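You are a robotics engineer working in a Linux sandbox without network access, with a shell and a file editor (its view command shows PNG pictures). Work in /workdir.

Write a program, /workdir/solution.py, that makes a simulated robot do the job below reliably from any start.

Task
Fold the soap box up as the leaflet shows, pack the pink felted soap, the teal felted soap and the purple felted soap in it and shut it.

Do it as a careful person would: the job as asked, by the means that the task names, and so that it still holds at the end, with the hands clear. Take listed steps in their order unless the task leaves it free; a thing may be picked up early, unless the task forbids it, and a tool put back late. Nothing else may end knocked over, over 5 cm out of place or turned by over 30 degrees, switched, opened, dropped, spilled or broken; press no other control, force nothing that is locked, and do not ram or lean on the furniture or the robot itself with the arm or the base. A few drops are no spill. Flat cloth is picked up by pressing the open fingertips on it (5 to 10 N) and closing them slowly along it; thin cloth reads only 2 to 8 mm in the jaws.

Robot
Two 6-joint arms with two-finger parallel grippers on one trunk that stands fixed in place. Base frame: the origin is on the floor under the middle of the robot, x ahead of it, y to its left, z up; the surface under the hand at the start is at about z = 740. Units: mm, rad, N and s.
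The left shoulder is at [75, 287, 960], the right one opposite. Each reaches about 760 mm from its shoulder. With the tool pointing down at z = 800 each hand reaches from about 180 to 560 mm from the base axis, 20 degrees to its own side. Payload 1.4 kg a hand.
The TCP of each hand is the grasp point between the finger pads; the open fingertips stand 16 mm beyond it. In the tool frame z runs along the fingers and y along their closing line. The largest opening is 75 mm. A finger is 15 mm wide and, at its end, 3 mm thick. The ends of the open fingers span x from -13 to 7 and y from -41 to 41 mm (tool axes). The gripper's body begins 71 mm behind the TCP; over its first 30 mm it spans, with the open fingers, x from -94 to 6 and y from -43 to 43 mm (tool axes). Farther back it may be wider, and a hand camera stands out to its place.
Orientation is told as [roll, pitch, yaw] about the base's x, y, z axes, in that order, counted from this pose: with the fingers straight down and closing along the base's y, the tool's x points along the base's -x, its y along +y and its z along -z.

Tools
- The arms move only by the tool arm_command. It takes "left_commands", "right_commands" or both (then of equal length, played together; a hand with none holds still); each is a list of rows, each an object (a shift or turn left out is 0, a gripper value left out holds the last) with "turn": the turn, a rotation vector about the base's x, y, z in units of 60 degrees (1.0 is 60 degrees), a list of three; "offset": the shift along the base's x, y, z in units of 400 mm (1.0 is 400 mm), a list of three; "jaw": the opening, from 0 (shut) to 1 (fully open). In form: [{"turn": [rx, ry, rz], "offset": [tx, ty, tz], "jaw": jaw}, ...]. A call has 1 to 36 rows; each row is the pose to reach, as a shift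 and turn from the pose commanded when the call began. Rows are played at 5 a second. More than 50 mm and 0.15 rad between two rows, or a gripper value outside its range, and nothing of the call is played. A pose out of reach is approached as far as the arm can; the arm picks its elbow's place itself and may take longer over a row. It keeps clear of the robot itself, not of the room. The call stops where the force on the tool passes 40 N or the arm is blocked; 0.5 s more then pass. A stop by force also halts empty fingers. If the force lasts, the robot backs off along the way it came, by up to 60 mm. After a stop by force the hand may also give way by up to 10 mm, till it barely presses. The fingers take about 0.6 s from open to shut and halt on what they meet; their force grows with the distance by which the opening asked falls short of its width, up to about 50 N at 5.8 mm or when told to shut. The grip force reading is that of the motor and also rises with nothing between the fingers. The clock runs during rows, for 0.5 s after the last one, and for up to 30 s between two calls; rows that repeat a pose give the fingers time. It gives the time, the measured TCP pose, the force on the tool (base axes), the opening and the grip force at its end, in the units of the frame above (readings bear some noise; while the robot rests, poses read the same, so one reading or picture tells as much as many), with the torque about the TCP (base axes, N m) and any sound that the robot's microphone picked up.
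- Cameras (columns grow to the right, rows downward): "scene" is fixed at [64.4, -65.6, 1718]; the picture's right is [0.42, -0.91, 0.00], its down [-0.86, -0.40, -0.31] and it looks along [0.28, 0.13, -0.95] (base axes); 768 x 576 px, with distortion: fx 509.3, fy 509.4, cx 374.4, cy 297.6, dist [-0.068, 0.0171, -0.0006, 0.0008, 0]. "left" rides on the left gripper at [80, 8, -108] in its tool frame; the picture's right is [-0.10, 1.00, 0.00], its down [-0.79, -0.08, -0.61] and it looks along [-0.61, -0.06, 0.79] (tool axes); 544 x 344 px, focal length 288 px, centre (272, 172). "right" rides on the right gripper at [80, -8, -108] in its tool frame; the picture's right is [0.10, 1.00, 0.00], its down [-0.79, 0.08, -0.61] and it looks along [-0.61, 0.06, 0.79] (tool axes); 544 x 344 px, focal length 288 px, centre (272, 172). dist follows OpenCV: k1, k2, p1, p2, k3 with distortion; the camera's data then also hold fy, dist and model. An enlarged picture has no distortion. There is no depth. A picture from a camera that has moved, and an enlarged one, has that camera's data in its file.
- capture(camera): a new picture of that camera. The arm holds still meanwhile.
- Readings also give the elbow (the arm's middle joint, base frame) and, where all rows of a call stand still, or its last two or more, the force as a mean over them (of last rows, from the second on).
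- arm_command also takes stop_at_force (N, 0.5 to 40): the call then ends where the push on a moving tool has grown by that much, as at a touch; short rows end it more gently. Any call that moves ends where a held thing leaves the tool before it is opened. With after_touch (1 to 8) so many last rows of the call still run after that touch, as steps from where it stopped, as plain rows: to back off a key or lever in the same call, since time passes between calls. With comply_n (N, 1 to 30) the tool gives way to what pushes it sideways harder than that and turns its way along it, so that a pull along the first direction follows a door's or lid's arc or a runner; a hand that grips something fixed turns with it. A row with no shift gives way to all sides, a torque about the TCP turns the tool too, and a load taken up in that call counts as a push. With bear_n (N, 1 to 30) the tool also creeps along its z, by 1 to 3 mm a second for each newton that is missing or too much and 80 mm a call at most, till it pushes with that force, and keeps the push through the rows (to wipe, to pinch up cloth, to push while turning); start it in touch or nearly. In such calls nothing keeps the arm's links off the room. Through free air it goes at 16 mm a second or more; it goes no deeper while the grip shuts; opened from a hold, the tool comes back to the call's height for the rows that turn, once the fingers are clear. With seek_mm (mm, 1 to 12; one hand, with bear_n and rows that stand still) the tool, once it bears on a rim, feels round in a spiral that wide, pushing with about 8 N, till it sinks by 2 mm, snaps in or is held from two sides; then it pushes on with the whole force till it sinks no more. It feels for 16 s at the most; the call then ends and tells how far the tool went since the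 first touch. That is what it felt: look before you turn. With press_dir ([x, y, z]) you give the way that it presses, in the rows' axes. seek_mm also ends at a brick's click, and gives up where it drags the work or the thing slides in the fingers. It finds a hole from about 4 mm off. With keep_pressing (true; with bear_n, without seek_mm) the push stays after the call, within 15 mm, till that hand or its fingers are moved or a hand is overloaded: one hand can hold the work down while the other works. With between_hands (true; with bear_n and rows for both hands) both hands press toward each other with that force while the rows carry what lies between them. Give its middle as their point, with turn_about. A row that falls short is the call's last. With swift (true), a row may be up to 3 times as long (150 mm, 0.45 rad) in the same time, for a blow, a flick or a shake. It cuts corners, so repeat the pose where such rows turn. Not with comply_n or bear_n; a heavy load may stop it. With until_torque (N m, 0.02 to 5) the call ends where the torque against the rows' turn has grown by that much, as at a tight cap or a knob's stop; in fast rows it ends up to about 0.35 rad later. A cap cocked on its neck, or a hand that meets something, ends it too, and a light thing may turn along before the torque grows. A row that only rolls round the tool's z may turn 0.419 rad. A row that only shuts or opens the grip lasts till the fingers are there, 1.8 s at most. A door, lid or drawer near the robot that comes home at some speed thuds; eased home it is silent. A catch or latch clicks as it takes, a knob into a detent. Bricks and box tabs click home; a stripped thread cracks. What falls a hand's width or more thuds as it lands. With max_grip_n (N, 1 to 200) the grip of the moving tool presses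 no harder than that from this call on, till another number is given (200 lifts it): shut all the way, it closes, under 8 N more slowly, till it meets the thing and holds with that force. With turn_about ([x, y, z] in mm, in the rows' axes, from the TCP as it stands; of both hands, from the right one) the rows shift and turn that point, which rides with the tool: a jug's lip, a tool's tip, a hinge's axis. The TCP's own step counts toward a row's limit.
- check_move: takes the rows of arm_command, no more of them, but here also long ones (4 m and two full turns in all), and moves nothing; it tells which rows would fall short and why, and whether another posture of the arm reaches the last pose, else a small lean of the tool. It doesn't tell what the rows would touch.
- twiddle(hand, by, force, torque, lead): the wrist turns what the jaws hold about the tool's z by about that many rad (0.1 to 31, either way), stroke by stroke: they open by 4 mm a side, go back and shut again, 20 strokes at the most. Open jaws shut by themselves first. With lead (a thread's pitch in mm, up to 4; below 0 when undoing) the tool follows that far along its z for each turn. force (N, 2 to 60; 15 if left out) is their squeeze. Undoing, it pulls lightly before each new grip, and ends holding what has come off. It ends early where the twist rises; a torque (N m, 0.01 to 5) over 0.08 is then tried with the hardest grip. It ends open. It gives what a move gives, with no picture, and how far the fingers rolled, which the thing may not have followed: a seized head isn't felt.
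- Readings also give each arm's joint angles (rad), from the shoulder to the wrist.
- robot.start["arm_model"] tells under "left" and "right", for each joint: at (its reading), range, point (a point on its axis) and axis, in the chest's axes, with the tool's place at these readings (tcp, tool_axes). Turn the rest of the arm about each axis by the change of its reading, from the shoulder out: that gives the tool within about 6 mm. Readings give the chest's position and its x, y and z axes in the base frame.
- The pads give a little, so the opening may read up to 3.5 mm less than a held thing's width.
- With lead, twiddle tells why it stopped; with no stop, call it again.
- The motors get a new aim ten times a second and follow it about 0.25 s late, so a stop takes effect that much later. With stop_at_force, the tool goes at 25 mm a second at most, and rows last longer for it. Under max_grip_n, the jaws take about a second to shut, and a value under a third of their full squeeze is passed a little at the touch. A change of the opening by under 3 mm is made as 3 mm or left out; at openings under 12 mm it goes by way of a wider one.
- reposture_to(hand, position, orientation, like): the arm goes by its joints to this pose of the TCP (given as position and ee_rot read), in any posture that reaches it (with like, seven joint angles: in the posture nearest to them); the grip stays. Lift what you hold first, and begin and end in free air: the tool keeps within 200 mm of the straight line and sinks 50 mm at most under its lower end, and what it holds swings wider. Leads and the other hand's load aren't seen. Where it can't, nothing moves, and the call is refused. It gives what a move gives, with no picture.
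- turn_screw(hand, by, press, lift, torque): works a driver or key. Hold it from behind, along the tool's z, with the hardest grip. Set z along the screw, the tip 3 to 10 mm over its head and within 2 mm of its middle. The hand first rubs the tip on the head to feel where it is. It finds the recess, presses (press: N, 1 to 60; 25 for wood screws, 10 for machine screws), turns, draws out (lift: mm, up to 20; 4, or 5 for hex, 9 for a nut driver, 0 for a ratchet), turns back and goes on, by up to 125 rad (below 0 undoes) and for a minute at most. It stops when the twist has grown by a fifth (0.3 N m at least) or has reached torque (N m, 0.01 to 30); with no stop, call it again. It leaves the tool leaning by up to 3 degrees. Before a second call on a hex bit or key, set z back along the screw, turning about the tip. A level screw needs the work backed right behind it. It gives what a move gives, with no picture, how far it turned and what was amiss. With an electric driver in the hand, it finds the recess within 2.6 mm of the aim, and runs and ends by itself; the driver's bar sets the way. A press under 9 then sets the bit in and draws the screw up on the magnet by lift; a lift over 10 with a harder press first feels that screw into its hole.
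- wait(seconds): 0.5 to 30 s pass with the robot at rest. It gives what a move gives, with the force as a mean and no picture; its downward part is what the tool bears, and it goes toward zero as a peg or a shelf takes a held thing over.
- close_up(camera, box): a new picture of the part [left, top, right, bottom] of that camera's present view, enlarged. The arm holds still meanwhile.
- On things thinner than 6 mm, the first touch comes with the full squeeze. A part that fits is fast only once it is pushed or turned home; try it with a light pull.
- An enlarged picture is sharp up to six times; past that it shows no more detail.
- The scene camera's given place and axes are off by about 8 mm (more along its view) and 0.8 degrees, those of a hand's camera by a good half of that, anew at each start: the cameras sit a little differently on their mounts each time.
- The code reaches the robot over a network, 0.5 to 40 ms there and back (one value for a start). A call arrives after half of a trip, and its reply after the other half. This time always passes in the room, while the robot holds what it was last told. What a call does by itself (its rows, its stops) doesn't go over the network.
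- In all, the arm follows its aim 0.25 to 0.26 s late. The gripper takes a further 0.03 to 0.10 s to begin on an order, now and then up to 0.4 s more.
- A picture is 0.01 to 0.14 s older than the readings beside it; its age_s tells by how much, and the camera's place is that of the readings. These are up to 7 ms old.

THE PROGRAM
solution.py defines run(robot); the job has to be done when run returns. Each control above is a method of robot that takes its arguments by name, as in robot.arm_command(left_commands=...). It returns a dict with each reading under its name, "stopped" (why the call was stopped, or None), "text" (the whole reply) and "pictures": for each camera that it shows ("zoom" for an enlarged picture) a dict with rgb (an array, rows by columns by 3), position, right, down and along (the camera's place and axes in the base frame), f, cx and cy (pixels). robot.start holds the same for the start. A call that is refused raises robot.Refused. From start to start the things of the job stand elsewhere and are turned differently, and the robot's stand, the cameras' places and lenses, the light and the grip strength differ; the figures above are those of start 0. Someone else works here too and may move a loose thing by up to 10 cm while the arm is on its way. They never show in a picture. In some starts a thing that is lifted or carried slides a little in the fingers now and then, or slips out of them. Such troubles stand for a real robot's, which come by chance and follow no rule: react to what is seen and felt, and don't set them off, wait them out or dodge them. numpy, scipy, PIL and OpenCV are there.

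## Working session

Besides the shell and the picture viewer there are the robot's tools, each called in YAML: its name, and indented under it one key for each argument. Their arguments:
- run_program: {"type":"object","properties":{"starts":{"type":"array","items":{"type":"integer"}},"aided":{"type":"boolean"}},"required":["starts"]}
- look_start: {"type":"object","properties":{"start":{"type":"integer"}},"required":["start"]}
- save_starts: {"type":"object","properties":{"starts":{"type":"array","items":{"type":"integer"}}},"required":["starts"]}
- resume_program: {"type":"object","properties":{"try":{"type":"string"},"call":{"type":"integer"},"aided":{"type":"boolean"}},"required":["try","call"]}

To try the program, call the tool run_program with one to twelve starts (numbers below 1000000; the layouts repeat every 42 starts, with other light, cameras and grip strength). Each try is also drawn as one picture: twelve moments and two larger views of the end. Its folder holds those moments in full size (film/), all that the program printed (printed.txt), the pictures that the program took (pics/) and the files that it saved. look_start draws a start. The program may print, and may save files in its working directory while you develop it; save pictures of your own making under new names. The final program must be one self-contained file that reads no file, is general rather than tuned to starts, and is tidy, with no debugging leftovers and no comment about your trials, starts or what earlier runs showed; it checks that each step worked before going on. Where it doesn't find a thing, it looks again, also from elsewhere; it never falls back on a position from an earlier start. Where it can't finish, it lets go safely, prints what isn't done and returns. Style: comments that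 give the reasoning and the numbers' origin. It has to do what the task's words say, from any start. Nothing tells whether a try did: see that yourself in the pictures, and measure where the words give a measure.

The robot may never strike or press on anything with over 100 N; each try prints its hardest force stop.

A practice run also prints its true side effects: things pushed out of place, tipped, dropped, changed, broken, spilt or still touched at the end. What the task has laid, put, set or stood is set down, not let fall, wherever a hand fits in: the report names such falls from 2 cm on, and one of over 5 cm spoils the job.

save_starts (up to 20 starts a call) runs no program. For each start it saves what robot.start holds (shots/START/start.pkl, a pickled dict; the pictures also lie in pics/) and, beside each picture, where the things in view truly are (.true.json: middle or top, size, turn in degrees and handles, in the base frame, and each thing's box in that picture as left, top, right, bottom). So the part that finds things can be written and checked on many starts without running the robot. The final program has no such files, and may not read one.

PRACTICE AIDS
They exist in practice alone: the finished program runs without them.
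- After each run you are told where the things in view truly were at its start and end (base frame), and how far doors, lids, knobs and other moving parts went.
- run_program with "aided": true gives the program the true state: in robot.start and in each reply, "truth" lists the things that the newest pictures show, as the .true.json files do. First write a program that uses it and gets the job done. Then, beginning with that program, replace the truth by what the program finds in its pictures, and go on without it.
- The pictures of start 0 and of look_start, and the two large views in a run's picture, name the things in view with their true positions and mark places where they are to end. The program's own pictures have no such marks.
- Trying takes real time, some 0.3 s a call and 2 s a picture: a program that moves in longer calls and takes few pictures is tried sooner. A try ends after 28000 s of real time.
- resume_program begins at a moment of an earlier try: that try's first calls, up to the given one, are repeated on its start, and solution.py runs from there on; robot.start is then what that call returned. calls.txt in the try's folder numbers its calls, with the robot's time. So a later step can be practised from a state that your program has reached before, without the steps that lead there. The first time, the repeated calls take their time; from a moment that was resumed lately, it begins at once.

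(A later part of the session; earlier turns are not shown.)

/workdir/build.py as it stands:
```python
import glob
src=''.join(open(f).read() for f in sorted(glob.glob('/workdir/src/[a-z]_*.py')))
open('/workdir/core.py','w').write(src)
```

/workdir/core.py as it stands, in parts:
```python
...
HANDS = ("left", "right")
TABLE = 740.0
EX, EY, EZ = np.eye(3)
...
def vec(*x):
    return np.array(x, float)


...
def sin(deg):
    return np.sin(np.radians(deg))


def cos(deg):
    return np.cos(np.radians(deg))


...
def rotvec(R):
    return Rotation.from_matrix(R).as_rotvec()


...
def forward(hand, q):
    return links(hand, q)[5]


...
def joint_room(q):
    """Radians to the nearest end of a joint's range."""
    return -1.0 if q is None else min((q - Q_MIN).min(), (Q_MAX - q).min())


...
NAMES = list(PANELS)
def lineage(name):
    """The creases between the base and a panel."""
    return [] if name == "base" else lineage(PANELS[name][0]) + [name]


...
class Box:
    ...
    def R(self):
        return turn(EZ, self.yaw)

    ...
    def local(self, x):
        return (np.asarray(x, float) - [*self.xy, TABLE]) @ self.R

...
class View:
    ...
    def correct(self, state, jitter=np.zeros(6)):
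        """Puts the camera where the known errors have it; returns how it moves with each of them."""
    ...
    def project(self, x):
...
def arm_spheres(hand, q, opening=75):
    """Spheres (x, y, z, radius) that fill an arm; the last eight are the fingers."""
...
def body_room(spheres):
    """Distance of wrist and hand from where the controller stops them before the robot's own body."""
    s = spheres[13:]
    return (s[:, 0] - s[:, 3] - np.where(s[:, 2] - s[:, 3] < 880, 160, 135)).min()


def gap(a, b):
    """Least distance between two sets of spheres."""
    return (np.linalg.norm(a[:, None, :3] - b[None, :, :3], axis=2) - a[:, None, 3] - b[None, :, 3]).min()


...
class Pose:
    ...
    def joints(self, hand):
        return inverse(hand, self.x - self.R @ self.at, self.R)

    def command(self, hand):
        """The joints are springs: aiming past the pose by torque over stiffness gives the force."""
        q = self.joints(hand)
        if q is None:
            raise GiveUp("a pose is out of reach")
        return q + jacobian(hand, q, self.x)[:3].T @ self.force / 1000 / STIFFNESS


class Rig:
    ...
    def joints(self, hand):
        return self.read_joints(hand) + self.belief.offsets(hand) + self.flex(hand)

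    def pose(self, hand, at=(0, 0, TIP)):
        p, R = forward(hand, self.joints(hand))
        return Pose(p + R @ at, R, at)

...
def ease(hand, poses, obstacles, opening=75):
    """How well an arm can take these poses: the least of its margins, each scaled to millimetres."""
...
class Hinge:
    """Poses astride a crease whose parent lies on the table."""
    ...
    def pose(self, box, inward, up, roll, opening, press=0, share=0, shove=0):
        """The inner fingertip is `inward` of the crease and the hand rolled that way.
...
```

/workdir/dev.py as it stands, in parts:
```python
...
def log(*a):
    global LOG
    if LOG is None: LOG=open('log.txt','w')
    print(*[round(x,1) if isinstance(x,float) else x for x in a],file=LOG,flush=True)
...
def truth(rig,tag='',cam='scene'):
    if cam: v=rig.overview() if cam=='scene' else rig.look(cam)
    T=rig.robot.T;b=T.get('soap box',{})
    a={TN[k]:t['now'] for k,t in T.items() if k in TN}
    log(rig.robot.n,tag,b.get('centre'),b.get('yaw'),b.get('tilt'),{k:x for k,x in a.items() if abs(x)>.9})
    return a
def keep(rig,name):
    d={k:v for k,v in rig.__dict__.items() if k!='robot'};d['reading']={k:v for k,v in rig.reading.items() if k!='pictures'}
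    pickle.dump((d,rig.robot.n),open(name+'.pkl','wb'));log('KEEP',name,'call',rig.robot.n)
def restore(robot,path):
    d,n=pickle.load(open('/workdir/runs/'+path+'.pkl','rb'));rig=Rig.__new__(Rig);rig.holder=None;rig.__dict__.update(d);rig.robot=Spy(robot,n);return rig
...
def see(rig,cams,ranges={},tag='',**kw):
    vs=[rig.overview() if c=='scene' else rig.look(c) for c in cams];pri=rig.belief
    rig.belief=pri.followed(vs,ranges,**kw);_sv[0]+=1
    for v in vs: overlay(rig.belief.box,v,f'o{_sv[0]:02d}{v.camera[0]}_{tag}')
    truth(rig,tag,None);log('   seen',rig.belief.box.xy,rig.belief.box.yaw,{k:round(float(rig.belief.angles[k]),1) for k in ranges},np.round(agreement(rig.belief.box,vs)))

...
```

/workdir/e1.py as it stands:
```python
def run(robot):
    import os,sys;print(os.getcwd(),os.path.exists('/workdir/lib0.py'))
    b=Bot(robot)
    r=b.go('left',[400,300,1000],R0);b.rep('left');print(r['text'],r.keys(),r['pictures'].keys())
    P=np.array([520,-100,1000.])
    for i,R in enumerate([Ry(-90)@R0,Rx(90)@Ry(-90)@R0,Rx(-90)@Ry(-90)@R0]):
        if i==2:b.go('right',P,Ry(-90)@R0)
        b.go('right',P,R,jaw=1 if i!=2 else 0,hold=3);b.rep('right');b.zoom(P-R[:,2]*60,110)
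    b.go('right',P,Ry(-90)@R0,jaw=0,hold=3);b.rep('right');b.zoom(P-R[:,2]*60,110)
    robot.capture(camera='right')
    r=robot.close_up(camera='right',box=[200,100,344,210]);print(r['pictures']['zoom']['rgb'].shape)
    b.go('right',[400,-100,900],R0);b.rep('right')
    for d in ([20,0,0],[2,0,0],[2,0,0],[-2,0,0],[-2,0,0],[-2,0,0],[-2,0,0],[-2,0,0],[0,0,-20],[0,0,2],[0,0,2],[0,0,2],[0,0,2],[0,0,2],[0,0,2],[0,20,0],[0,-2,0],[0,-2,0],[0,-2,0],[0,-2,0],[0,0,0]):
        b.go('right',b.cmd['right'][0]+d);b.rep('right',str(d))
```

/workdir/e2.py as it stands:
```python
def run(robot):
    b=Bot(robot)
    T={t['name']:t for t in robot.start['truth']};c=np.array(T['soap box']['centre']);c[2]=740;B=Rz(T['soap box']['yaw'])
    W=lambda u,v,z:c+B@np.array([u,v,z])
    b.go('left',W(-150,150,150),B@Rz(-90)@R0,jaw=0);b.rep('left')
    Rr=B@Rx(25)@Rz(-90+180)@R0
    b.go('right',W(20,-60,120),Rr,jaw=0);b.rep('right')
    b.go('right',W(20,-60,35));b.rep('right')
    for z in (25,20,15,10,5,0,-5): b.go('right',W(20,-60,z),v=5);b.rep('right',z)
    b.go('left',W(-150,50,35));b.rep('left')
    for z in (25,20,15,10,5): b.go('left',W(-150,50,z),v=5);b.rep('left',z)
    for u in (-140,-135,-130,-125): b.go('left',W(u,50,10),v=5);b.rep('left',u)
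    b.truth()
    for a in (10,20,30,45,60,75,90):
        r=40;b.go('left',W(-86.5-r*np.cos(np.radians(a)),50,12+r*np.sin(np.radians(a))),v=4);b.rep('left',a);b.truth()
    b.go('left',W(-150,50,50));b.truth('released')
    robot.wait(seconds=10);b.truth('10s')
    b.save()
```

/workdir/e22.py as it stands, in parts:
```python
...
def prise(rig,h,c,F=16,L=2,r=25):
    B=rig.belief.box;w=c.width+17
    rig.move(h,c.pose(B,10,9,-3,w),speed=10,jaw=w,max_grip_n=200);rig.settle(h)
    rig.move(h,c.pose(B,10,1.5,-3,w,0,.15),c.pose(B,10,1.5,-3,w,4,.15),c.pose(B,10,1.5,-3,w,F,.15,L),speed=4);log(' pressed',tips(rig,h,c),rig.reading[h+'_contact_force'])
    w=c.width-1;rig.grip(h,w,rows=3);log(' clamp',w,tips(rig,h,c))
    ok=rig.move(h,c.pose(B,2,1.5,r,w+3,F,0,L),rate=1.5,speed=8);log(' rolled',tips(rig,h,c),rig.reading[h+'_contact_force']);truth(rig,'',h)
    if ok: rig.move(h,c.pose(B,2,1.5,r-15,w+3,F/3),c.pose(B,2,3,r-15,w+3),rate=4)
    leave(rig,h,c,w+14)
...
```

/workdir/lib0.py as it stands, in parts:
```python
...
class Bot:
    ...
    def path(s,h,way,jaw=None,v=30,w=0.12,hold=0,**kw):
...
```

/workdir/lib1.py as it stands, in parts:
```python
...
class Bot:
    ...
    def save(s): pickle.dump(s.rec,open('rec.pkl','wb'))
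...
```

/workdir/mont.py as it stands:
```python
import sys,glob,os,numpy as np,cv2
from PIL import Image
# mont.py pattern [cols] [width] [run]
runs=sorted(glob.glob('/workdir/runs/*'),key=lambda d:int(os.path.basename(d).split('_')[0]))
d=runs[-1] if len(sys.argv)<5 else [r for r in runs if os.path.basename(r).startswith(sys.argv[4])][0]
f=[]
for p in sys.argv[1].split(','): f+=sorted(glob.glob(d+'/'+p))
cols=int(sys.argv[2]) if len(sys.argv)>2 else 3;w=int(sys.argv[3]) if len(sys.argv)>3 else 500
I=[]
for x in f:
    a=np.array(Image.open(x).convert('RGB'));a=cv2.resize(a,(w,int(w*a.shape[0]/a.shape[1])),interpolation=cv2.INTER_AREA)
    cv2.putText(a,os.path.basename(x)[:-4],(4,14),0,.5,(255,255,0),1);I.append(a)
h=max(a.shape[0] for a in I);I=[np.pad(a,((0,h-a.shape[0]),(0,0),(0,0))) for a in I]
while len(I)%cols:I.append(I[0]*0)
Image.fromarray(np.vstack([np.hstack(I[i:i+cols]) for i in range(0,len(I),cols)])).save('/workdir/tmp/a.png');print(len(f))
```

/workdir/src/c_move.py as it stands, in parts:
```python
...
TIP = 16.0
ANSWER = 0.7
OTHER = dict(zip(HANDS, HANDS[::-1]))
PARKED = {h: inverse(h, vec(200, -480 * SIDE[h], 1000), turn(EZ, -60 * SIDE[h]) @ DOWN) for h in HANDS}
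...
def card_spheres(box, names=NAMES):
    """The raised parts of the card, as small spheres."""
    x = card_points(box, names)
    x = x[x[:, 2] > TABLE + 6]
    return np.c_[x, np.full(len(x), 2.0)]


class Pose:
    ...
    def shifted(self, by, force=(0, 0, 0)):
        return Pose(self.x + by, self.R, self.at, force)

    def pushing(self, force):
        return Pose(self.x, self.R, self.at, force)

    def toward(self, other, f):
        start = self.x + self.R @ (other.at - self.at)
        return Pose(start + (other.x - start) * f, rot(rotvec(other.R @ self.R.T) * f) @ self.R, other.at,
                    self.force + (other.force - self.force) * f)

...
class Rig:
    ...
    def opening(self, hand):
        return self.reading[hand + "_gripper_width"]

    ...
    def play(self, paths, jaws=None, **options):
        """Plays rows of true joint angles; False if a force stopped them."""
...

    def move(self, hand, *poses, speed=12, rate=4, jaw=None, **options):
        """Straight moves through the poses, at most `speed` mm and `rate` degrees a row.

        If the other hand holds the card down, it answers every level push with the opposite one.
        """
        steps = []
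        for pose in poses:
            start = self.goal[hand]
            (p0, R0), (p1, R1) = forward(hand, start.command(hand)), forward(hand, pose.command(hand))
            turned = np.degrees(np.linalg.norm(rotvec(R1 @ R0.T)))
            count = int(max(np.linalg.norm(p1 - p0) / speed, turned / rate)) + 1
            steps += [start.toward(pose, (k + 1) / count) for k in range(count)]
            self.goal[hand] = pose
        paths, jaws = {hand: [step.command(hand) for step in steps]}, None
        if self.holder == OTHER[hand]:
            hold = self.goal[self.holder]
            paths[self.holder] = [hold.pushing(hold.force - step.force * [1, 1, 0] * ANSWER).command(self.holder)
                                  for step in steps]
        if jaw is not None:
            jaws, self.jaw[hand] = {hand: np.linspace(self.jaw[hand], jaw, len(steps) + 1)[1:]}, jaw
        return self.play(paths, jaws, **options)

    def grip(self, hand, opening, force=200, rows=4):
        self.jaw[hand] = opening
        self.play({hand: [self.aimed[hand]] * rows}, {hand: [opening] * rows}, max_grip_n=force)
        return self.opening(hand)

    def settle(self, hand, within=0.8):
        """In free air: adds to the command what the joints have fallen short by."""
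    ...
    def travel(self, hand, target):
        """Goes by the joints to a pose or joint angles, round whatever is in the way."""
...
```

View /workdir/start0/pics/000_scene.png

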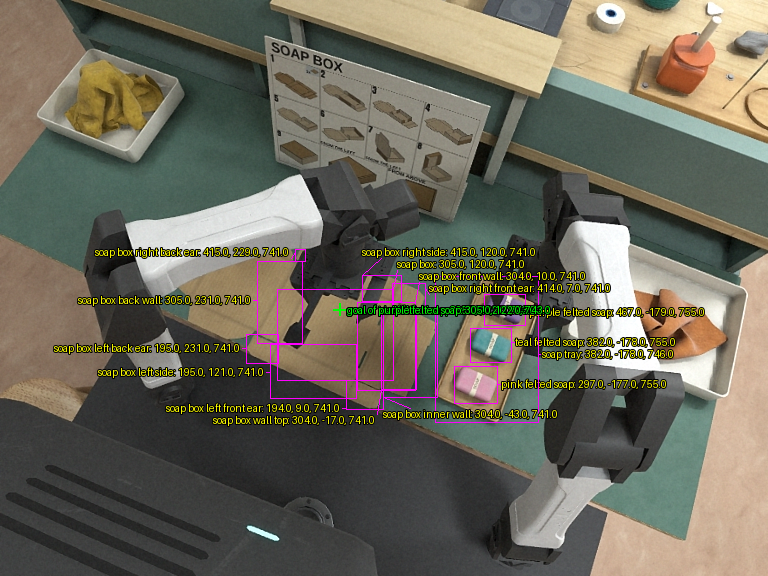

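```bash
cd /workdir; cat runs/036_start25/log.txt | cut -c1-220; ls pics tmp | head -80; ls shots/25/pics; python3 -c "
import json;d=json.load(open('shots/25/pics/000_scene.true.json'));print(json.dumps(d)[:5000])"
```

```text
scene (576, 768) [1871.5 1871.5] [557. 634.] [ -5.3   2.7 -28.2  -0.   -0.    0. ]
err [-0.0, 0.1, -0.46, 0.66, -0.04, 0.53] [0.25, 0.6, -0.5, -0.3, -0.25, 0.25]
left [182. 489.] [ 0.3 -0.6  0.9 -0.8  0.   1.6] [385.8 185.1]
err [0.01, -0.06, -0.32, 0.17, 0.06, -0.18] [-0.25, -0.6, 0.5, -0.3, 0.25, -0.25]
left [266. 451.] [-0.  -0.4  0.5 -1.1 -0.3  0.7] [389.2 186.3]
err [0.02, -0.01, 0.36, -0.18, 0.32, -0.09] [0.25, 0.6, -0.5, 0.3, 0.25, -0.25]
left [269. 523.] [ 0.2  0.1 -0.  -1.1 -0.3  1. ] [391.3 184.5]
err [-0.33, 0.1, 0.46, -0.42, 0.11, -0.26] [0.25, 0.6, -0.5, -0.3, 0.25, -0.25]
right [413. 649.] [-0.2 -0.3  0.6 -0.9 -0.4 -1.3] [391.7 185.5]
err [-0.07, 0.1, 0.04, 0.08, 0.33, 0.12] [0.25, 0.6, -0.5, 0.3, 0.25, 0.25]
right [336. 564.] [-0.2 -0.2  0.7 -1.7 -0.5 -1.5] [392.5 187.2]
err [0.13, -0.12, -0.7, 0.35, -0.35, 0.24] [-0.25, -0.6, 0.5, -0.3, -0.25, 0.25]
right [295. 499.] [-0.  -0.1  0.8 -2.  -0.1 -1.9] [393.2 188.2]
KEEP cal call 18
choose near left [-86.5   0.    0. ] 1 0 (25, np.float64(38.9985192464967))
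22  [388.0, 188.0, 741.0] -5.0 0 {}
   seen [393.6 187.9] -5.2 {} [ 737. 1033.]
 pressed [  7.7   2.2 -55.   -0.7  62.8   0.1] [0.1, 0.6, 19.1]
 clamp 45.9 [  1.6   2.2 -45.7  -0.4  47.4   8.5]
 rolled [ -1.3   2.7 -43.1  22.8  46.4   3.1] [-7.0, 1.5, 19.9]
31  [388.0, 188.0, 741.0] -6.0 0 {'near': 29.3}
39 after [389.0, 188.0, 742.0] -5.0 0 {'near': 10.9}
   seen [394.7 188.2] -5.3 {'near': 10.6} [ 737. 1034.]
choose near left [-86.5   0.    0. ] -1 0 (40, np.float64(21.807215523545548))
43  [389.0, 188.0, 742.0] -5.0 0 {'near': 10.9}
   seen [394.6 187. ] -5.4 {} [643. 920.]
 pressed [ 10.6   2.1 -54.   -0.8  64.6   0.1]
  TEXT 49 ['stopped in row 4 (left hand): the held thing left the tool; the commanded pose is now the measured one']
 rode 26.8 [ -2.3   4.2 -42.8   1.6  40.6   0.1]
52  [394.0, 188.0, 742.0] -5.0 0 {'near': 10.9}
59 after [394.0, 188.0, 742.0] -5.0 0 {'near': 10.9}
   seen [400.6 188.2] -5.2 {'near': 10.6} [643. 916.]
choose near left [-86.5   0.    0. ] -1 0 (40, np.float64(17.539187231490423))
 pressed [  7.5   2.2 -54.9  -0.5  62.5   0.2]
  TEXT 66 ['stopped in row 2 (left hand): the force on the tool passed its limit at 40 N (the readings are from after the stop); the commanded pose is now the measured one']
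 rode 26.8 [ -0.2   2.3 -43.8   0.1  43.6   0.1]
69  [398.0, 188.0, 742.0] -5.0 0 {'near': 11.0}
76 after [398.0, 188.0, 742.0] -5.0 0 {'near': 11.0}
   seen [404.1 188.3] -5.2 {'near': 11.1} [642. 921.]
choose near left [-86.5   0.    0. ] 1 0 (40, np.float64(23.260169637562907))
80  [398.0, 188.0, 742.0] -5.0 0 {'near': 11.0}
   seen [404.1 189.1] -5.1 {} [ 729. 1036.]
 pressed [  9.4   1.6 -54.8  -1.3  64.3   0.1]
  TEXT 87 ['stopped in row 2 (left hand): the force on the tool passed its limit at 40 N (the readings are from after the stop); the commanded pose is now the measured one']
 rode 27.2 [ -0.6   2.2 -43.9   0.1  43.4   0. ]
90  [402.0, 188.0, 742.0] -5.0 0 {'near': 11.0}
97 after [402.0, 188.0, 742.0] -5.0 0 {'near': 10.8}
   seen [408.2 188.7] -4.9 {'near': 10.8} [ 737. 1033.]
choose near left [-86.5   0.    0. ] 1 0 (40, np.float64(20.631989249317378))
 pressed [  7.4   1.9 -54.4  -0.9  61.9   0.1]
 rode 26.9 [ 4.2 39.   2.3 38.8  1.9 57. ]
104  [408.0, 187.0, 741.0] -5.0 0 {'near': 84.8}
 over [28.  30.1 26.5 31.3  1.9 57.2]
107  [409.0, 185.0, 741.0] -5.0 0 {'near': 128.6}
115 after [403.0, 187.0, 742.0] -5.0 0 {'near': 75.9}
   seen [408.9 188.1] -4.6 {'near': 75.1} [725. 961.]
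KEEP near call 115
pics:

tmp:
a.png
b.png
fit.pkl
m0.png
m6.png
000_left.json
000_left.png
000_left.true.json
000_right.json
000_right.png
000_right.true.json
000_scene.json
000_scene.png
000_scene.true.json
{"time_s": 0.0, "things": [{"name": "soap box", "centre": [388.0, 188.0, 741.0], "size": [173.0, 173.0, 3.0], "yaw": -5.0, "tilt": 0, "foot_top_z": [740.0, 743.0], "box": [237, 320, 332, 416]}, {"name": "pink felted soap", "centre": [485.0, -131.0, 755.0], "size": [74.0, 48.0, 23.0], "yaw": -97.0, "tilt": 0, "foot_top_z": [744.0, 767.0], "box": [409, 271, 448, 298]}, {"name": "soap box inside", "top": [388.0, 190.0, 743.0], "size": [146.0, 136.0], "yaw": -5.0}, {"name": "teal felted soap", "centre": [569.0, -140.0, 755.0], "size": [74.0, 48.0, 23.0], "yaw": -97.0, "tilt": 0, "foot_top_z": [744.0, 767.0], "box": [404, 232, 442, 258]}, {"name": "purple felted soap", "centre": [654.0, -150.0, 755.0], "size": [74.0, 48.0, 23.0], "yaw": -97.0, "tilt": 0, "foot_top_z": [744.0, 767.0], "box": [400, 195, 436, 220]}, {"name": "soap box left front ear", "centre": [268.0, 87.0, 741.0], "handles": [[275.0, 63.0, 741.0]], "moves": "turns", "axis": [-1.0, 0.09, 0.0], "pivot": [270.0, 116.0, 741.0], "now": -0.0, "shut_open": [90.0, 0.0], "box": [330, 402, 363, 427]}, {"name": "soap box left side", "centre": [278.0, 199.0, 741.0], "moves": "turns", "axis": [0.09, 1.0, 0.0], "pivot": [302.0, 197.0, 741.0], "now": 0.0, "shut_open": [90.0, 0.0], "box": [246, 403, 334, 433]}, {"name": "soap box front wall", "centre": [377.0, 79.0, 741.0], "moves": "turns", "axis": [-1.0, 0.09, 0.0], "pivot": [380.0, 102.0, 741.0], "now": -0.0, "shut_open": [90.0, 0.0], "box": [332, 366, 356, 404]}, {"name": "soap box wall top", "centre": [375.0, 52.0, 741.0], "moves": "turns", "axis": [-1.0, 0.09, 0.0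], "pivot": [375.0, 55.0, 741.0], "now": -0.0, "shut_open": [90.0, 0.0]}, {"name": "soap box inner wall", "centre": [372.0, 26.0, 741.0], "handles": [[371.0, 11.0, 741.0]], "moves": "turns", "axis": [-1.0, 0.09, 0.0], "pivot": [374.0, 49.0, 741.0], "now": 0.0, "shut_open": [90.0, 0.0], "box": [355, 315, 382, 397]}, {"name": "soap box left back ear", "centre": [289.0, 308.0, 741.0], "handles": [[300.0, 327.0, 741.0]], "moves": "turns", "axis": [1.0, -0.09, 0.0], "pivot": [285.0, 282.0, 741.0], "now": 0.0, "shut_open": [90.0, 0.0], "box": [219, 416, 247, 440]}, {"name": "soap box right front ear", "centre": [487.0, 66.0, 741.0], "handles": [[480.0, 44.0, 741.0]], "moves": "turns", "axis": [-1.0, 0.09, 0.0], "pivot": [490.0, 95.0, 741.0], "now": -0.0, "shut_open": [90.0, 0.0], "box": [318, 297, 328, 310]}, {"name": "soap box back wall", "centre": [398.0, 298.0, 741.0], "moves": "turns", "axis": [1.0, -0.09, 0.0], "pivot": [396.0, 275.0, 741.0], "now": -0.0, "shut_open": [90.0, 0.0], "box": [213, 330, 244, 418]}, {"name": "soap box right side", "centre": [497.0, 178.0, 741.0], "moves": "turns", "axis": [-0.09, -1.0, 0.0], "pivot": [474.0, 180.0, 741.0], "now": 0.0, "shut_open": [90.0, 0.0], "box": [237, 297, 320, 329]}, {"name": "soap box right back ear", "centre": [508.0, 287.0, 741.0], "handles": [[505.0, 308.0, 741.0]], "moves": "turns", "axis": [1.0, -0.09, 0.0], "pivot": [506.0, 261.0, 741.0], "now": 0.0, "shut_open": [90.0, 0.0], "box": [211, 308, 239, 332]}, {"name": "soap box left lid wing", "centre": [309.0, 415.0, 741.0], "handles": [[297.0, 427.0, 741.0]], "moves": "turns", "axis": [0.09, 1.0, 0.0], "pivot": [326.0, 411.0, 741.0], "now": 0.0, "shut_open": [90.0, 0.0], "box": [141, 416, 217, 445]}]}
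```

```bash
cd /workdir; ls runs | head -50; ls runs/001*/ runs/001*/pics runs/002*/pics | head -60; grep -n "close_up" e1.py e2.py e3.py | head
```

```text
004_start11
005_start11
006_start12
007_start12
008_start14
009_start14
010_start14
011_start14
012_start27
013_start27
014_start14
015_start14
016_start14
017_start25
018_start25
019_start25
020_start25
021_start25
022_start25
023_start25
024_start25
025_start25
026_start25
027_start25
028_start25
029_start25
030_start25
031_start25
032_start25
033_start25
034_start25
035_start25
036_start25
e1.py:11:    r=robot.close_up(camera='right',box=[200,100,344,210]);print(r['pictures']['zoom']['rgb'].shape)ls: cannot access 'runs/001*/': No such file or directory
ls: cannot access 'runs/001*/pics': No such file or directory
ls: cannot access 'runs/002*/pics': No such file or directory
```

```bash
cd /workdir; cat > solution.py <<'E'
import sys;sys.path.insert(0,'/workdir')
from dev import *
def run(robot):
    rig=restore(robot,'036_start25/cal')
    p=robot.capture(camera='scene')['pictures']['scene']
    cv2.imwrite('s.png',np.asarray(p['rgb'])[...,::-1])
E
python3 -c "
from PIL import Image
Image.open('shots/25/pics/000_scene.png').save('tmp/a.png')"
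```

```text
(no output)
```

View /workdir/tmp/a.png

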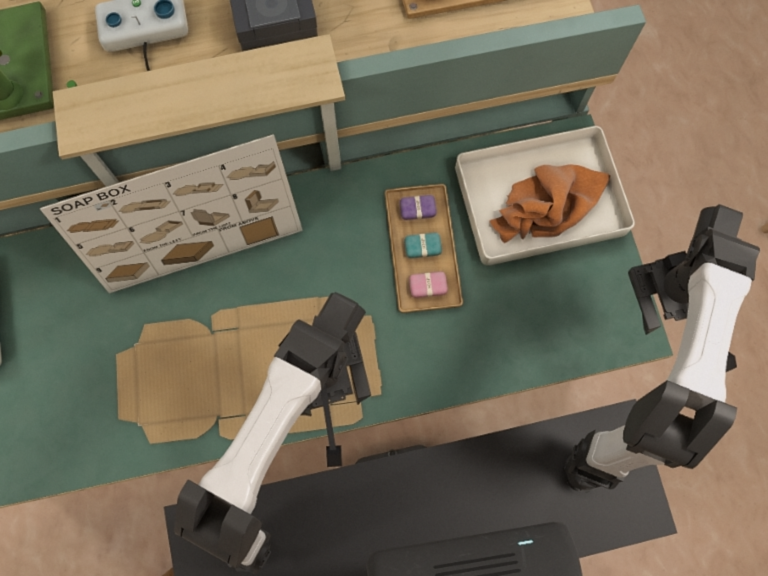

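```bash
cd /workdir; cat > solution.py <<'E'
import cv2,numpy as np
def run(robot):
    for i,b in enumerate([[40,130,305,295],[60,215,190,295],[170,150,300,265]]):
        p=robot.close_up(camera='scene',box=b)['pictures']['zoom']
        cv2.imwrite(f's{i}.png',np.asarray(p['rgb'])[...,::-1])
E
```

```text
(no output)
```

run_program:
  starts: [25]
  aided: true

```text
start 25: the program ran to its end; ended at 0 s after 3 calls; force stops 0; side effects: none; picture: runs/037_start25/film.png
truly, at the start (base frame, mm): soap box middle [388.0, 188.0, 741.0], turned -5.0 degrees; pink felted soap middle [485.0, -131.0, 755.0], turned -97.0 degrees; soap box inside top [388.0, 190.0, 743.0], turned -5.0 degrees; teal felted soap middle [569.0, -140.0, 755.0], turned -97.0 degrees; purple felted soap middle [654.0, -150.0, 755.0], turned -97.0 degrees; soap box left front ear middle [268.0, 87.0, 741.0], turned to -0.0 degrees (shut 90.0, open 0.0); soap box left side middle [278.0, 199.0, 741.0], turned to 0.0 degrees (shut 90.0, open 0.0); soap box front wall middle [377.0, 79.0, 741.0], turned to -0.0 degrees (shut 90.0, open 0.0); soap box wall top middle [375.0, 52.0, 741.0], turned to -0.0 degrees (shut 90.0, open 0.0); soap box inner wall middle [372.0, 26.0, 741.0], turned to 0.0 degrees (shut 90.0, open 0.0); soap box left back ear middle [289.0, 308.0, 741.0], turned to 0.0 degrees (shut 90.0, open 0.0); soap box right front ear middle [487.0, 66.0, 741.0], turned to -0.0 degrees (shut 90.0, open 0.0); soap box back wall middle [398.0, 298.0, 741.0], turned to -0.0 degrees (shut 90.0, open 0.0); soap box right side middle [497.0, 178.0, 741.0], turned to 0.0 degrees (shut 90.0, open 0.0); soap box right back ear middle [508.0, 287.0, 741.0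], turned to 0.0 degrees (shut 90.0, open 0.0); soap box left lid wing middle [309.0, 415.0, 741.0], turned to 0.0 degrees (shut 90.0, open 0.0)
truly, at the end (base frame, mm): soap box middle [388.0, 188.0, 741.0], turned -5.0 degrees; pink felted soap middle [485.0, -131.0, 755.0], turned -97.0 degrees; soap box inside top [388.0, 190.0, 743.0], turned -5.0 degrees; teal felted soap middle [569.0, -140.0, 755.0], turned -97.0 degrees; purple felted soap middle [654.0, -150.0, 755.0], turned -97.0 degrees; soap box left front ear middle [268.0, 87.0, 741.0], turned to -0.0 degrees (shut 90.0, open 0.0); soap box left side middle [278.0, 199.0, 741.0], turned to 0.0 degrees (shut 90.0, open 0.0); soap box front wall middle [377.0, 79.0, 741.0], turned to -0.0 degrees (shut 90.0, open 0.0); soap box wall top middle [375.0, 52.0, 741.0], turned to -0.0 degrees (shut 90.0, open 0.0); soap box inner wall middle [372.0, 26.0, 741.0], turned to 0.0 degrees (shut 90.0, open 0.0); soap box left back ear middle [289.0, 308.0, 741.0], turned to 0.0 degrees (shut 90.0, open 0.0); soap box right front ear middle [487.0, 66.0, 741.0], turned to -0.0 degrees (shut 90.0, open 0.0); soap box back wall middle [398.0, 298.0, 741.0], turned to -0.0 degrees (shut 90.0, open 0.0); soap box right side middle [497.0, 178.0, 741.0], turned to 0.0 degrees (shut 90.0, open 0.0); soap box right back ear middle [508.0, 287.0, 741.0], turned to 0.0 degrees (shut 90.0, open 0.0); soap box left lid wing middle [309.0, 415.0, 741.0], turned to 0.0 degrees (shut 90.0, open 0.0)
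truly, parts that move: soap box left front ear turns from 90 (shut) to 0 (open) degrees: -0 at the start, -0 to -0 on the way, -0 at the end; soap box left side turns from 90 (shut) to 0 (open) degrees: 0 at the start, 0 to 0 on the way, 0 at the end; soap box front wall turns from 90 (shut) to 0 (open) degrees: -0 at the start, -0 to -0 on the way, -0 at the end; soap box wall top turns from 90 (shut) to 0 (open) degrees: -0 at the start, -0 to -0 on the way, -0 at the end; soap box inner wall turns from 90 (shut) to 0 (open) degrees: 0 at the start, 0 to 0 on the way, 0 at the end; soap box left back ear turns from 90 (shut) to 0 (open) degrees: 0 at the start, 0 to 0 on the way, 0 at the end; soap box right front ear turns from 90 (shut) to 0 (open) degrees: -0 at the start, -0 to -0 on the way, -0 at the end; soap box back wall turns from 90 (shut) to 0 (open) degrees: -0 at the start, -0 to -0 on the way, -0 at the end
```

```bash
cd /workdir; python3 mont.py 's?.png' 2 800
```

```text
3
```

View /workdir/tmp/a.png

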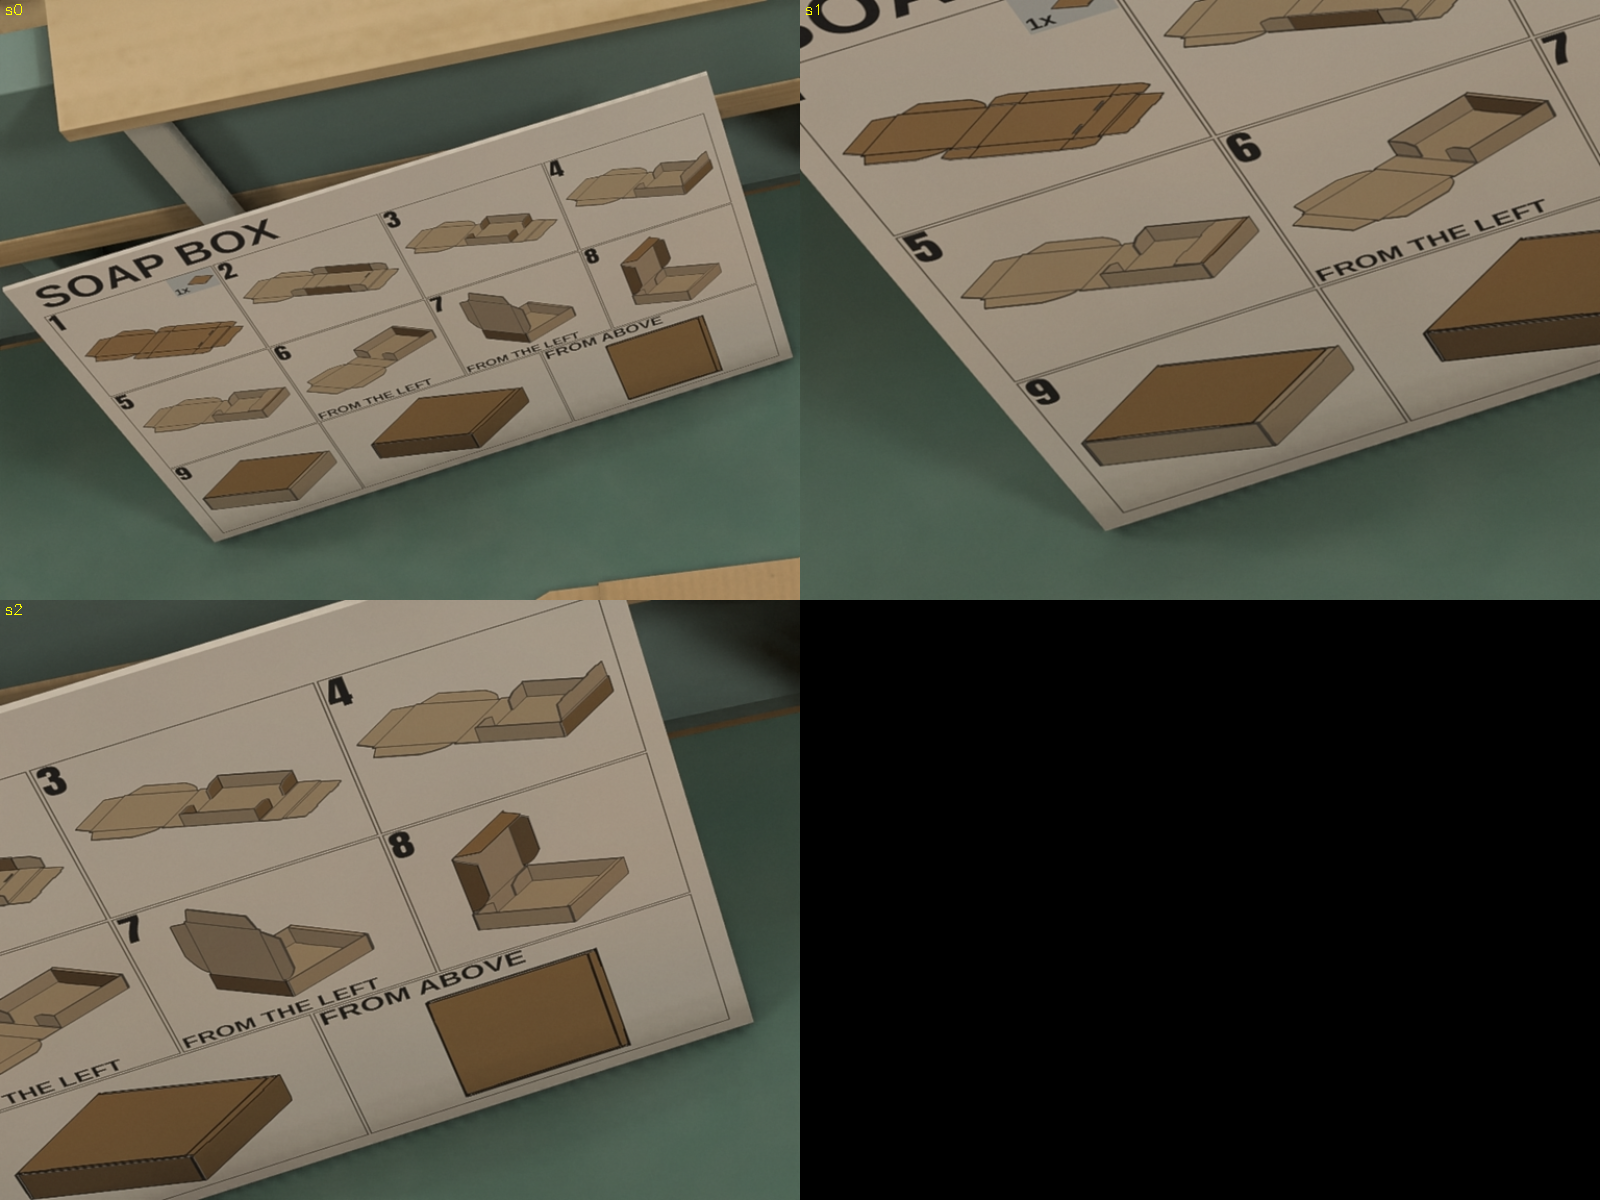

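```bash
cd /workdir; tail -5 runs/036_start25/printed.txt; cat > t9.py <<'E'
from dev import *
d,n=pickle.load(open('runs/036_start25/near.pkl','rb'));box=d['belief'].box;fx=d['fixtures']
def parts(hand,pose,ob):
    q=pose.joints(hand)
    if q is None: return None
    l=pose.command(hand);s=arm_spheres(hand,q,75)
    return np.degrees(q).round(),round(joint_room(q),2),round(joint_room(l),2),round(body_room(arm_spheres(hand,l,75))),round((s[:-8,2]-s[:-8,3]).min()-TABLE),round(gap(s[:-8],ob))
for h in HANDS:
  for fl in(1,-1):
    c=Hinge('far',0,fl)
    for p in [c.pose(box,10,1,-3,64,16,.15,2),c.pose(box,2,1,25,50,16,0,2),c.pose(box,30,110,-3,75),c.pose(box,52,2,30,75,16)]: print(h,fl,parts(h,p,fx))
E
python3 t9.py
```

```text
                     ~~~~~~^^^^^^^^^^^^^^^^^^^^^^^^^^^^^^^^^^^^^^^^^^^^^^^^^^^^^^^^^^^^^^^^^^^^^^^^^^^^^^^^^^^^^^^^^^^^^^^^^^^^^^^^^^^^^^^^^^^^^^^^^^
  File "/workdir/e19.py", line 19, in choose
    log('choose',name,best[1],best[2].origin,best[2].flip,best[2].lean,best[3:]);return best[1:4]
                      ~~~~^^^
IndexError: tuple index out of range
left 1 (array([ 20.,  64.,  59.,  60.,  89., -75.]), np.float64(0.48), np.float64(0.51), 263, 56, -10)
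left 1 (array([ 23.,  41., 106.,   9.,  98., -73.]), np.float64(0.78), np.float64(0.82), 184, 43, 83)
left 1 (array([ 20.,  53.,  55.,  75.,  89., -75.]), np.float64(0.22), np.float64(0.22), 292, 164, 3)
left 1 (array([ 26.,  33., 122.,  -4., 100., -72.]), np.float64(0.81), np.float64(0.85), 155, 46, 133)
left -1 (array([ 9., 60., 67., 56., 90., 95.]), np.float64(0.41), np.float64(0.41), 266, 56, -19)
left -1 (array([ 10.,  38., 112.,   5.,  92.,  95.]), np.float64(0.4), np.float64(0.44), 181, 43, 73)
left -1 (array([10., 48., 63., 72., 90., 95.]), np.float64(0.29), np.float64(0.29), 293, 164, -7)
left -1 (array([ 11.,  30., 128.,  -8.,  93.,  96.]), np.float64(0.39), np.float64(0.42), 152, 46, 125)
right 1 None
right 1 None
right 1 None
right 1 (array([ 54.,  78.,  32.,  53., 115., 145.]), np.float64(-0.47), np.float64(-0.43), 162, 46, 133)
right -1 None
right -1 None
right -1 None
right -1 None
```

```bash
cd /workdir; cat lay.py | head -40; cat > t10.py <<'E'
from dev import *
d,n=pickle.load(open('runs/036_start25/near.pkl','rb'));v=d['scene'];v.correct(d['belief'].state)
def back(px,z):
    f=lambda xy:v.project(vec(*xy,z))-px
    return least_squares(f,[500,0]).x
a,b=back(vec(110,292),740),back(vec(302,232),740);print(a,b,np.linalg.norm(a-b))
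for z in (900,950,1000,1050):
    a,b=back(vec(40,208),z),back(vec(273,136),z);print(z,a,b,np.linalg.norm(a-b))
print('edge',back(vec(0,505),740),back(vec(670,358),740),'back',back(vec(340,160),740),back(vec(590,118),740))
E
python3 t10.py
```

```text
import json,glob,numpy as np
def truth(s):
    T={}
    for f in glob.glob(f'/workdir/shots/{s}/pics/*.true.json'):
        d=json.load(open(f))
        for t in (d if isinstance(d,list) else d.get('things',d)): T[t['name']]=t
    return T
if __name__=='__main__':
  names=set()
  for s in range(42):
    T=truth(s);names|=set(T)
    g=lambda n:(T[n]['centre'][:2],T[n].get('yaw')) if n in T else None
    f=lambda x:'   ?          ' if x is None else '%4d %4d %4d'%(*x[0],x[1])
    print(s,'|',f(g('soap box')),'|',f(g('soap tray')),'|',[ (k,f(g(k))) for k in T if 'soap' not in k])
  print(names)
[623.6 511.5] [664.9  98.8] 414.71457082236395
900 [760.4 575.1] [808.5 112.2] 465.3809369826968
950 [733.9 554.9] [780.1 110.3] 447.0225461407201
1000 [707.4 534.8] [751.7 108.4] 428.6641552987329
1050 [680.9 514.6] [723.3 106.5] 410.30576445674245
edge [244.6 776.8] [ 239.7 -567.4] back [809.9 -12.6] [ 790.2 -571.1]
```

```bash
cd /workdir; python3 - <<'E'
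s=open('src/c_move.py').read()
old=s[s.index('    def move(self, hand'):s.index('    def grip(self')]
new='''    def follow(self, hand, steps, jaws=None, **options):
        """Plays one row for each pose and opening.

        If the other hand holds the card down, it answers every level push with the opposite one.
        """
        paths = {hand: [step.command(hand) for step in steps]}
        if self.holder == OTHER[hand]:
            hold = self.goal[self.holder]
            paths[self.holder] = [hold.pushing(hold.force - step.force * [1, 1, 0] * ANSWER).command(self.holder)
                                  for step in steps]
        self.goal[hand] = steps[-1]
        if jaws is not None:
            self.jaw[hand] = jaws[-1]
        return self.play(paths, None if jaws is None else {hand: np.clip(jaws, 0, 75)}, **options)

    def move(self, hand, *poses, speed=12, rate=4, jaw=None, **options):
        """Straight moves through the poses, at most `speed` mm and `rate` degrees a row."""
        steps = []
        for start, pose in zip((self.goal[hand], *poses), poses):
            (p0, R0), (p1, R1) = forward(hand, start.command(hand)), forward(hand, pose.command(hand))
            turned = np.degrees(np.linalg.norm(rotvec(R1 @ R0.T)))
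            count = int(max(np.linalg.norm(p1 - p0) / speed, turned / rate)) + 1
            steps += [start.toward(pose, (k + 1) / count) for k in range(count)]
        jaws = None if jaw is None else np.linspace(self.jaw[hand], jaw, len(steps) + 1)[1:]
        return self.follow(hand, steps, jaws, **options)

'''
open('src/c_move.py','w').write(s.replace(old,new))
E
python3 build.py
cat >> dev.py <<'E'
def leaflet25(rig):
    rig.fixtures=np.array([[*(vec(620,511,740)+(vec(661,99,740)-vec(620,511,740))*a+vec(64,6,295)*b),8] for a in np.linspace(0,1,22) for b in np.linspace(0,1,16)])
def tips(rig,h,c):
    w=rig.opening(h);o=[]
    for k in(-1,1):
        x=rig.belief.box.local(rig.pose(h,(0,k*c.flip*w/2,TIP)).x)-c.origin;o+=[-x@c.out,x[2]]
    return np.array(o+[w,rig.reading[h+'_gripper_force']])
E
cat > f1.py <<'E'
import sys,time;sys.path.insert(0,'/workdir')
from dev import *
def choose(rig,name,alongs,keys,leans=(0,20,-20)):
    box=rig.belief.box;ob=np.vstack([rig.fixtures,card_spheres(box,[n for n in NAMES if name not in lineage(n)])]);best=(-1e9,)
    for h,al,fl,le in itertools.product(HANDS,alongs,(1,-1),leans):
        c=Hinge(name,al,fl,le);e=ease(h,keys(c,box)+[c.pose(box,30,110,-3,75)],ob)[0]
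        sc=min(e,20)-abs(le)/4-abs(al-alongs[0])/15+e/100
        if sc>best[0]: best=(sc,h,c,e)
    log('choose',name,best[1],best[2].origin,best[2].flip,best[2].lean,best[3]);return best[1:3]
def hover(rig,h,c,rng={},tag=''):
    rig.travel(h,c.pose(rig.belief.box,30,110,-3,75));rig.grip(h,75,rows=1) if rig.opening(h)<70 else 0;see(rig,['scene',h],rng,tag)
def leave(rig,h,c,w):
    rig.grip(h,w,rows=3);p=rig.pose(h);rig.move(h,p,speed=15);rig.move(h,p.shifted(-p.R[:,2]*30+EZ*25))
def prise(rig,h,c,F=16,L=2,r=25):
    B=rig.belief.box;w=c.width+17
    rig.move(h,c.pose(B,10,9,-3,w),speed=10,jaw=w,max_grip_n=200);rig.settle(h)
    rig.move(h,c.pose(B,10,1.5,-3,w,0,.15),c.pose(B,10,1.5,-3,w,4,.15),c.pose(B,10,1.5,-3,w,F,.15,L),speed=4);log(' pressed',tips(rig,h,c),rig.reading[h+'_contact_force'])
    w=c.width-1;rig.grip(h,w,rows=3);log(' clamp',w,tips(rig,h,c))
    ok=rig.move(h,c.pose(B,2,1.5,r,w+3,F,0,L),rate=1.5,speed=8);log(' rolled',tips(rig,h,c),rig.reading[h+'_contact_force']);truth(rig,'',h)
    if ok: rig.move(h,c.pose(B,2,1.5,r-15,w+3,F/3),c.pose(B,2,3,r-15,w+3),rate=4)
    leave(rig,h,c,w+14)
def ride(rig,h,c,r=30):
    B=rig.belief.box;a0=B.angles[c.name];W=c.width;hh=W*sin(a0)+1;w=min(W*cos(a0)+17,75)
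    rig.move(h,c.pose(B,10,9,-3,w),speed=10,jaw=w,max_grip_n=200);rig.settle(h)
    rig.move(h,c.pose(B,10,1.5,-3,w,0),c.pose(B,10,1.5,-3,w,10),speed=4);log(' pressed',tips(rig,h,c))
    poses=[];jaws=[]
    for w in np.arange(w-3.1,0,-3.1):
        phi=np.degrees(np.arctan2(hh,w));rho=W-np.hypot(hh,w)
        if rho<0: x,z=max(rho*.6,-10),2
        elif phi<50: x,z=rho*cos(phi),rho*sin(phi)+2;k=x/w
        else: x=k*w if z>2 else 0
        n=1 if rho<-3 else 2
        poses+=[c.pose(B,1.4*sin(phi)-x,z,-3,w,np.interp(phi,[10,30],[11,4]))]*n;jaws+=[max(w-np.clip(rho+3,0,3),0)]*n
    ok=rig.follow(h,poses+poses[-1:]*3,jaws+[0]*3);log(' rode',z,tips(rig,h,c));truth(rig,'',h)
    if ok and rig.opening(h)<8:
        z=tips(rig,h,c)[1]
        arc=lambda t,f:c.pose(B,z*sin(t)+1.4*cos(t),z*cos(t),t,2.5,f)
        ok=rig.move(h,*[arc(t,2.5) for t in np.linspace(0,r,5)],rate=4);log(' over',tips(rig,h,c));rig.robot.wait(seconds=9);truth(rig,'',h)
        if ok: rig.move(h,*[arc(t,1) for t in np.linspace(r,.6*(90+r)-90,4)],rate=5)
        leave(rig,h,c,24)
    else: leave(rig,h,c,W+5)
def squeeze(rig,h,c,goal,r=30,F=14):
    B=rig.belief.box;a0=B.angles[c.name];W=c.width;X=min(W+5,64-W*cos(a0));log(' X',X)
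    rig.move(h,c.pose(B,X,W+15,4,75),speed=15,jaw=75,max_grip_n=200);rig.settle(h)
    rig.move(h,c.pose(B,X,9,4,75),speed=8)
    rig.move(h,c.pose(B,X,1.5,4,75),c.pose(B,X,1.5,4,75,4),c.pose(B,X,1.5,4,75,F),speed=4);log(' pressed',tips(rig,h,c))
    ok=rig.move(h,c.pose(B,X,1.5,r,75,F),rate=3);log(' rolled',tips(rig,h,c))
    g=180-goal;end=(X*sin(g))/sin(g+r)-2
    ws=np.repeat(np.linspace(75,end,int((75-end)/3.2)+1)[1:],2)
    if ok: ok=rig.follow(h,[c.pose(B,X,1.5,r,w+2,F) for w in ws],ws);log(' shut',end,tips(rig,h,c));rig.robot.wait(seconds=9);truth(rig,'',h)
    if ok:
        ws=np.linspace(end,75,9)[1:];rig.follow(h,[c.pose(B,X,1.5,r,w,F) for w in ws],ws);rig.move(h,c.pose(B,X,1.5,15,75,4),c.pose(B,X,3,15,75))
    leave(rig,h,c,75)
def fold(rig,name,alongs,goal=91):
    last=None;extra=0
    for k in range(8):
        a0=rig.belief.box.angles[name]
        if a0>goal-3: return
        if a0<7: op,keys=prise,lambda c,b:[c.pose(b,10,1,-3,64,16,.15,2),c.pose(b,2,1,25,50,16,0,2)]
        elif a0<55: op,keys=ride,lambda c,b:[c.pose(b,10,2,-3,64,10),c.pose(b,18,30,30,0)]
        else: op,keys=lambda *a:squeeze(*a,goal/.6),lambda c,b:[c.pose(b,48,2,4,75,14),c.pose(b,48,2,30,75,14)]
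        h,c=choose(rig,name,alongs,keys)
        if (h,c.flip,c.lean,*c.origin)!=last: rig.travel(OTHER[h],PARKED[OTHER[h]]);hover(rig,h,c)
        last=(h,c.flip,c.lean,*c.origin)
        op(rig,h,c);hover(rig,h,c,{name:(0,120)},'after')
def run(robot):
    rig=restore(robot,'036_start25/cal');leaflet25(rig)
    for name in('near','far'):
        fold(rig,name,(0,-40,40));keep(rig,name)
E
cp f1.py solution.py
```

```text
(no output)
```

resume_program:
  try: "036_start25"
  call: 18
  aided: true

```text
start 25: the program ran to its end; ended at 524 s after 310 calls; force stops 2, the hardest at 40 N; side effects: none; picture: runs/038_start25/film.png
truly, at the start (base frame, mm): soap box middle [388.0, 188.0, 741.0], turned -5.0 degrees; pink felted soap middle [485.0, -131.0, 755.0], turned -97.0 degrees; soap box inside top [388.0, 190.0, 743.0], turned -5.0 degrees; teal felted soap middle [569.0, -140.0, 755.0], turned -97.0 degrees; purple felted soap middle [654.0, -150.0, 755.0], turned -97.0 degrees; soap box left front ear middle [268.0, 87.0, 741.0], turned to -0.0 degrees (shut 90.0, open 0.0); soap box left side middle [278.0, 199.0, 741.0], turned to 0.0 degrees (shut 90.0, open 0.0); soap box front wall middle [377.0, 79.0, 741.0], turned to -0.0 degrees (shut 90.0, open 0.0); soap box wall top middle [375.0, 52.0, 741.0], turned to -0.0 degrees (shut 90.0, open 0.0); soap box inner wall middle [372.0, 26.0, 741.0], turned to 0.0 degrees (shut 90.0, open 0.0); soap box left back ear middle [289.0, 308.0, 741.0], turned to 0.0 degrees (shut 90.0, open 0.0); soap box right front ear middle [487.0, 66.0, 741.0], turned to -0.0 degrees (shut 90.0, open 0.0); soap box back wall middle [398.0, 298.0, 741.0], turned to -0.0 degrees (shut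 90.0, open 0.0); soap box right side middle [497.0, 178.0, 741.0], turned to 0.0 degrees (shut 90.0, open 0.0); soap box right back ear middle [508.0, 287.0, 741.0], turned to 0.0 degrees (shut 90.0, open 0.0); soap box left lid wing middle [309.0, 415.0, 741.0], turned to 0.0 degrees (shut 90.0, open 0.0)
truly, at the end (base frame, mm): soap box middle [362.0, 198.0, 742.0], turned -8.0 degrees; pink felted soap middle [485.0, -131.0, 755.0], turned -97.0 degrees; soap box inside top [362.0, 200.0, 743.0], turned -8.0 degrees; teal felted soap middle [569.0, -140.0, 755.0], turned -97.0 degrees; purple felted soap middle [654.0, -150.0, 755.0], turned -97.0 degrees; soap box right side middle [466.0, 184.0, 756.0], turned to 36.9 degrees (shut 90.0, open 0.0); soap box right back ear middle [481.0, 292.0, 756.0], turned to 0.0 degrees (shut 90.0, open 0.0); soap box right front ear middle [451.0, 72.0, 756.0], turned to -0.0 degrees (shut 90.0, open 0.0); soap box front wall middle [347.0, 89.0, 742.0], turned to 0.1 degrees (shut 90.0, open 0.0); soap box back wall middle [377.0, 307.0, 741.0], turned to -0.0 degrees (shut 90.0, open 0.0); soap box wall top middle [343.0, 62.0, 742.0], turned to -0.0 degrees (shut 90.0, open 0.0); soap box left side middle [272.0, 210.0, 765.0], turned to 80.3 degrees (shut 90.0, open 0.0); soap box inner wall middle [340.0, 36.0, 742.0], turned to 0.0 degrees (shut 90.0, open 0.0); soap box left back ear middle [287.0, 319.0, 765.0], turned to -1.3 degrees (shut 90.0, open 0.0); soap box left front ear middle [257.0, 99.0, 765.0], turned to -1.1 degrees (shut 90.0, open 0.0); soap box right lid wing middle [491.0, 401.0, 742.0], turned to 0.1 degrees (shut 90.0, open 0.0)
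truly, parts that move: soap box left front ear turns from 90 (shut) to 0 (open) degrees: -0 at the start, -4.2 to 0.1 on the way, -1.1 at the end; soap box left side turns from 90 (shut) to 0 (open) degrees: 0 at the start, 0 to 136.5 on the way, 80.3 at the end; soap box front wall turns from 90 (shut) to 0 (open) degrees: -0 at the start, -0 to 0.3 on the way, 0.1 at the end; soap box wall top turns from 90 (shut) to 0 (open) degrees: -0 at the start, -0 to -0 on the way, -0 at the end; soap box inner wall turns from 90 (shut) to 0 (open) degrees: 0 at the start, 0 to 0 on the way, 0 at the end; soap box left back ear turns from 90 (shut) to 0 (open) degrees: 0 at the start, -4.2 to 0 on the way, -1.3 at the end; soap box right front ear turns from 90 (shut) to 0 (open) degrees: -0 at the start, -0 to 0.1 on the way, -0 at the end; soap box back wall turns from 90 (shut) to 0 (open) degrees: -0 at the start, -0 to 0.1 on the way, -0 at the end
```

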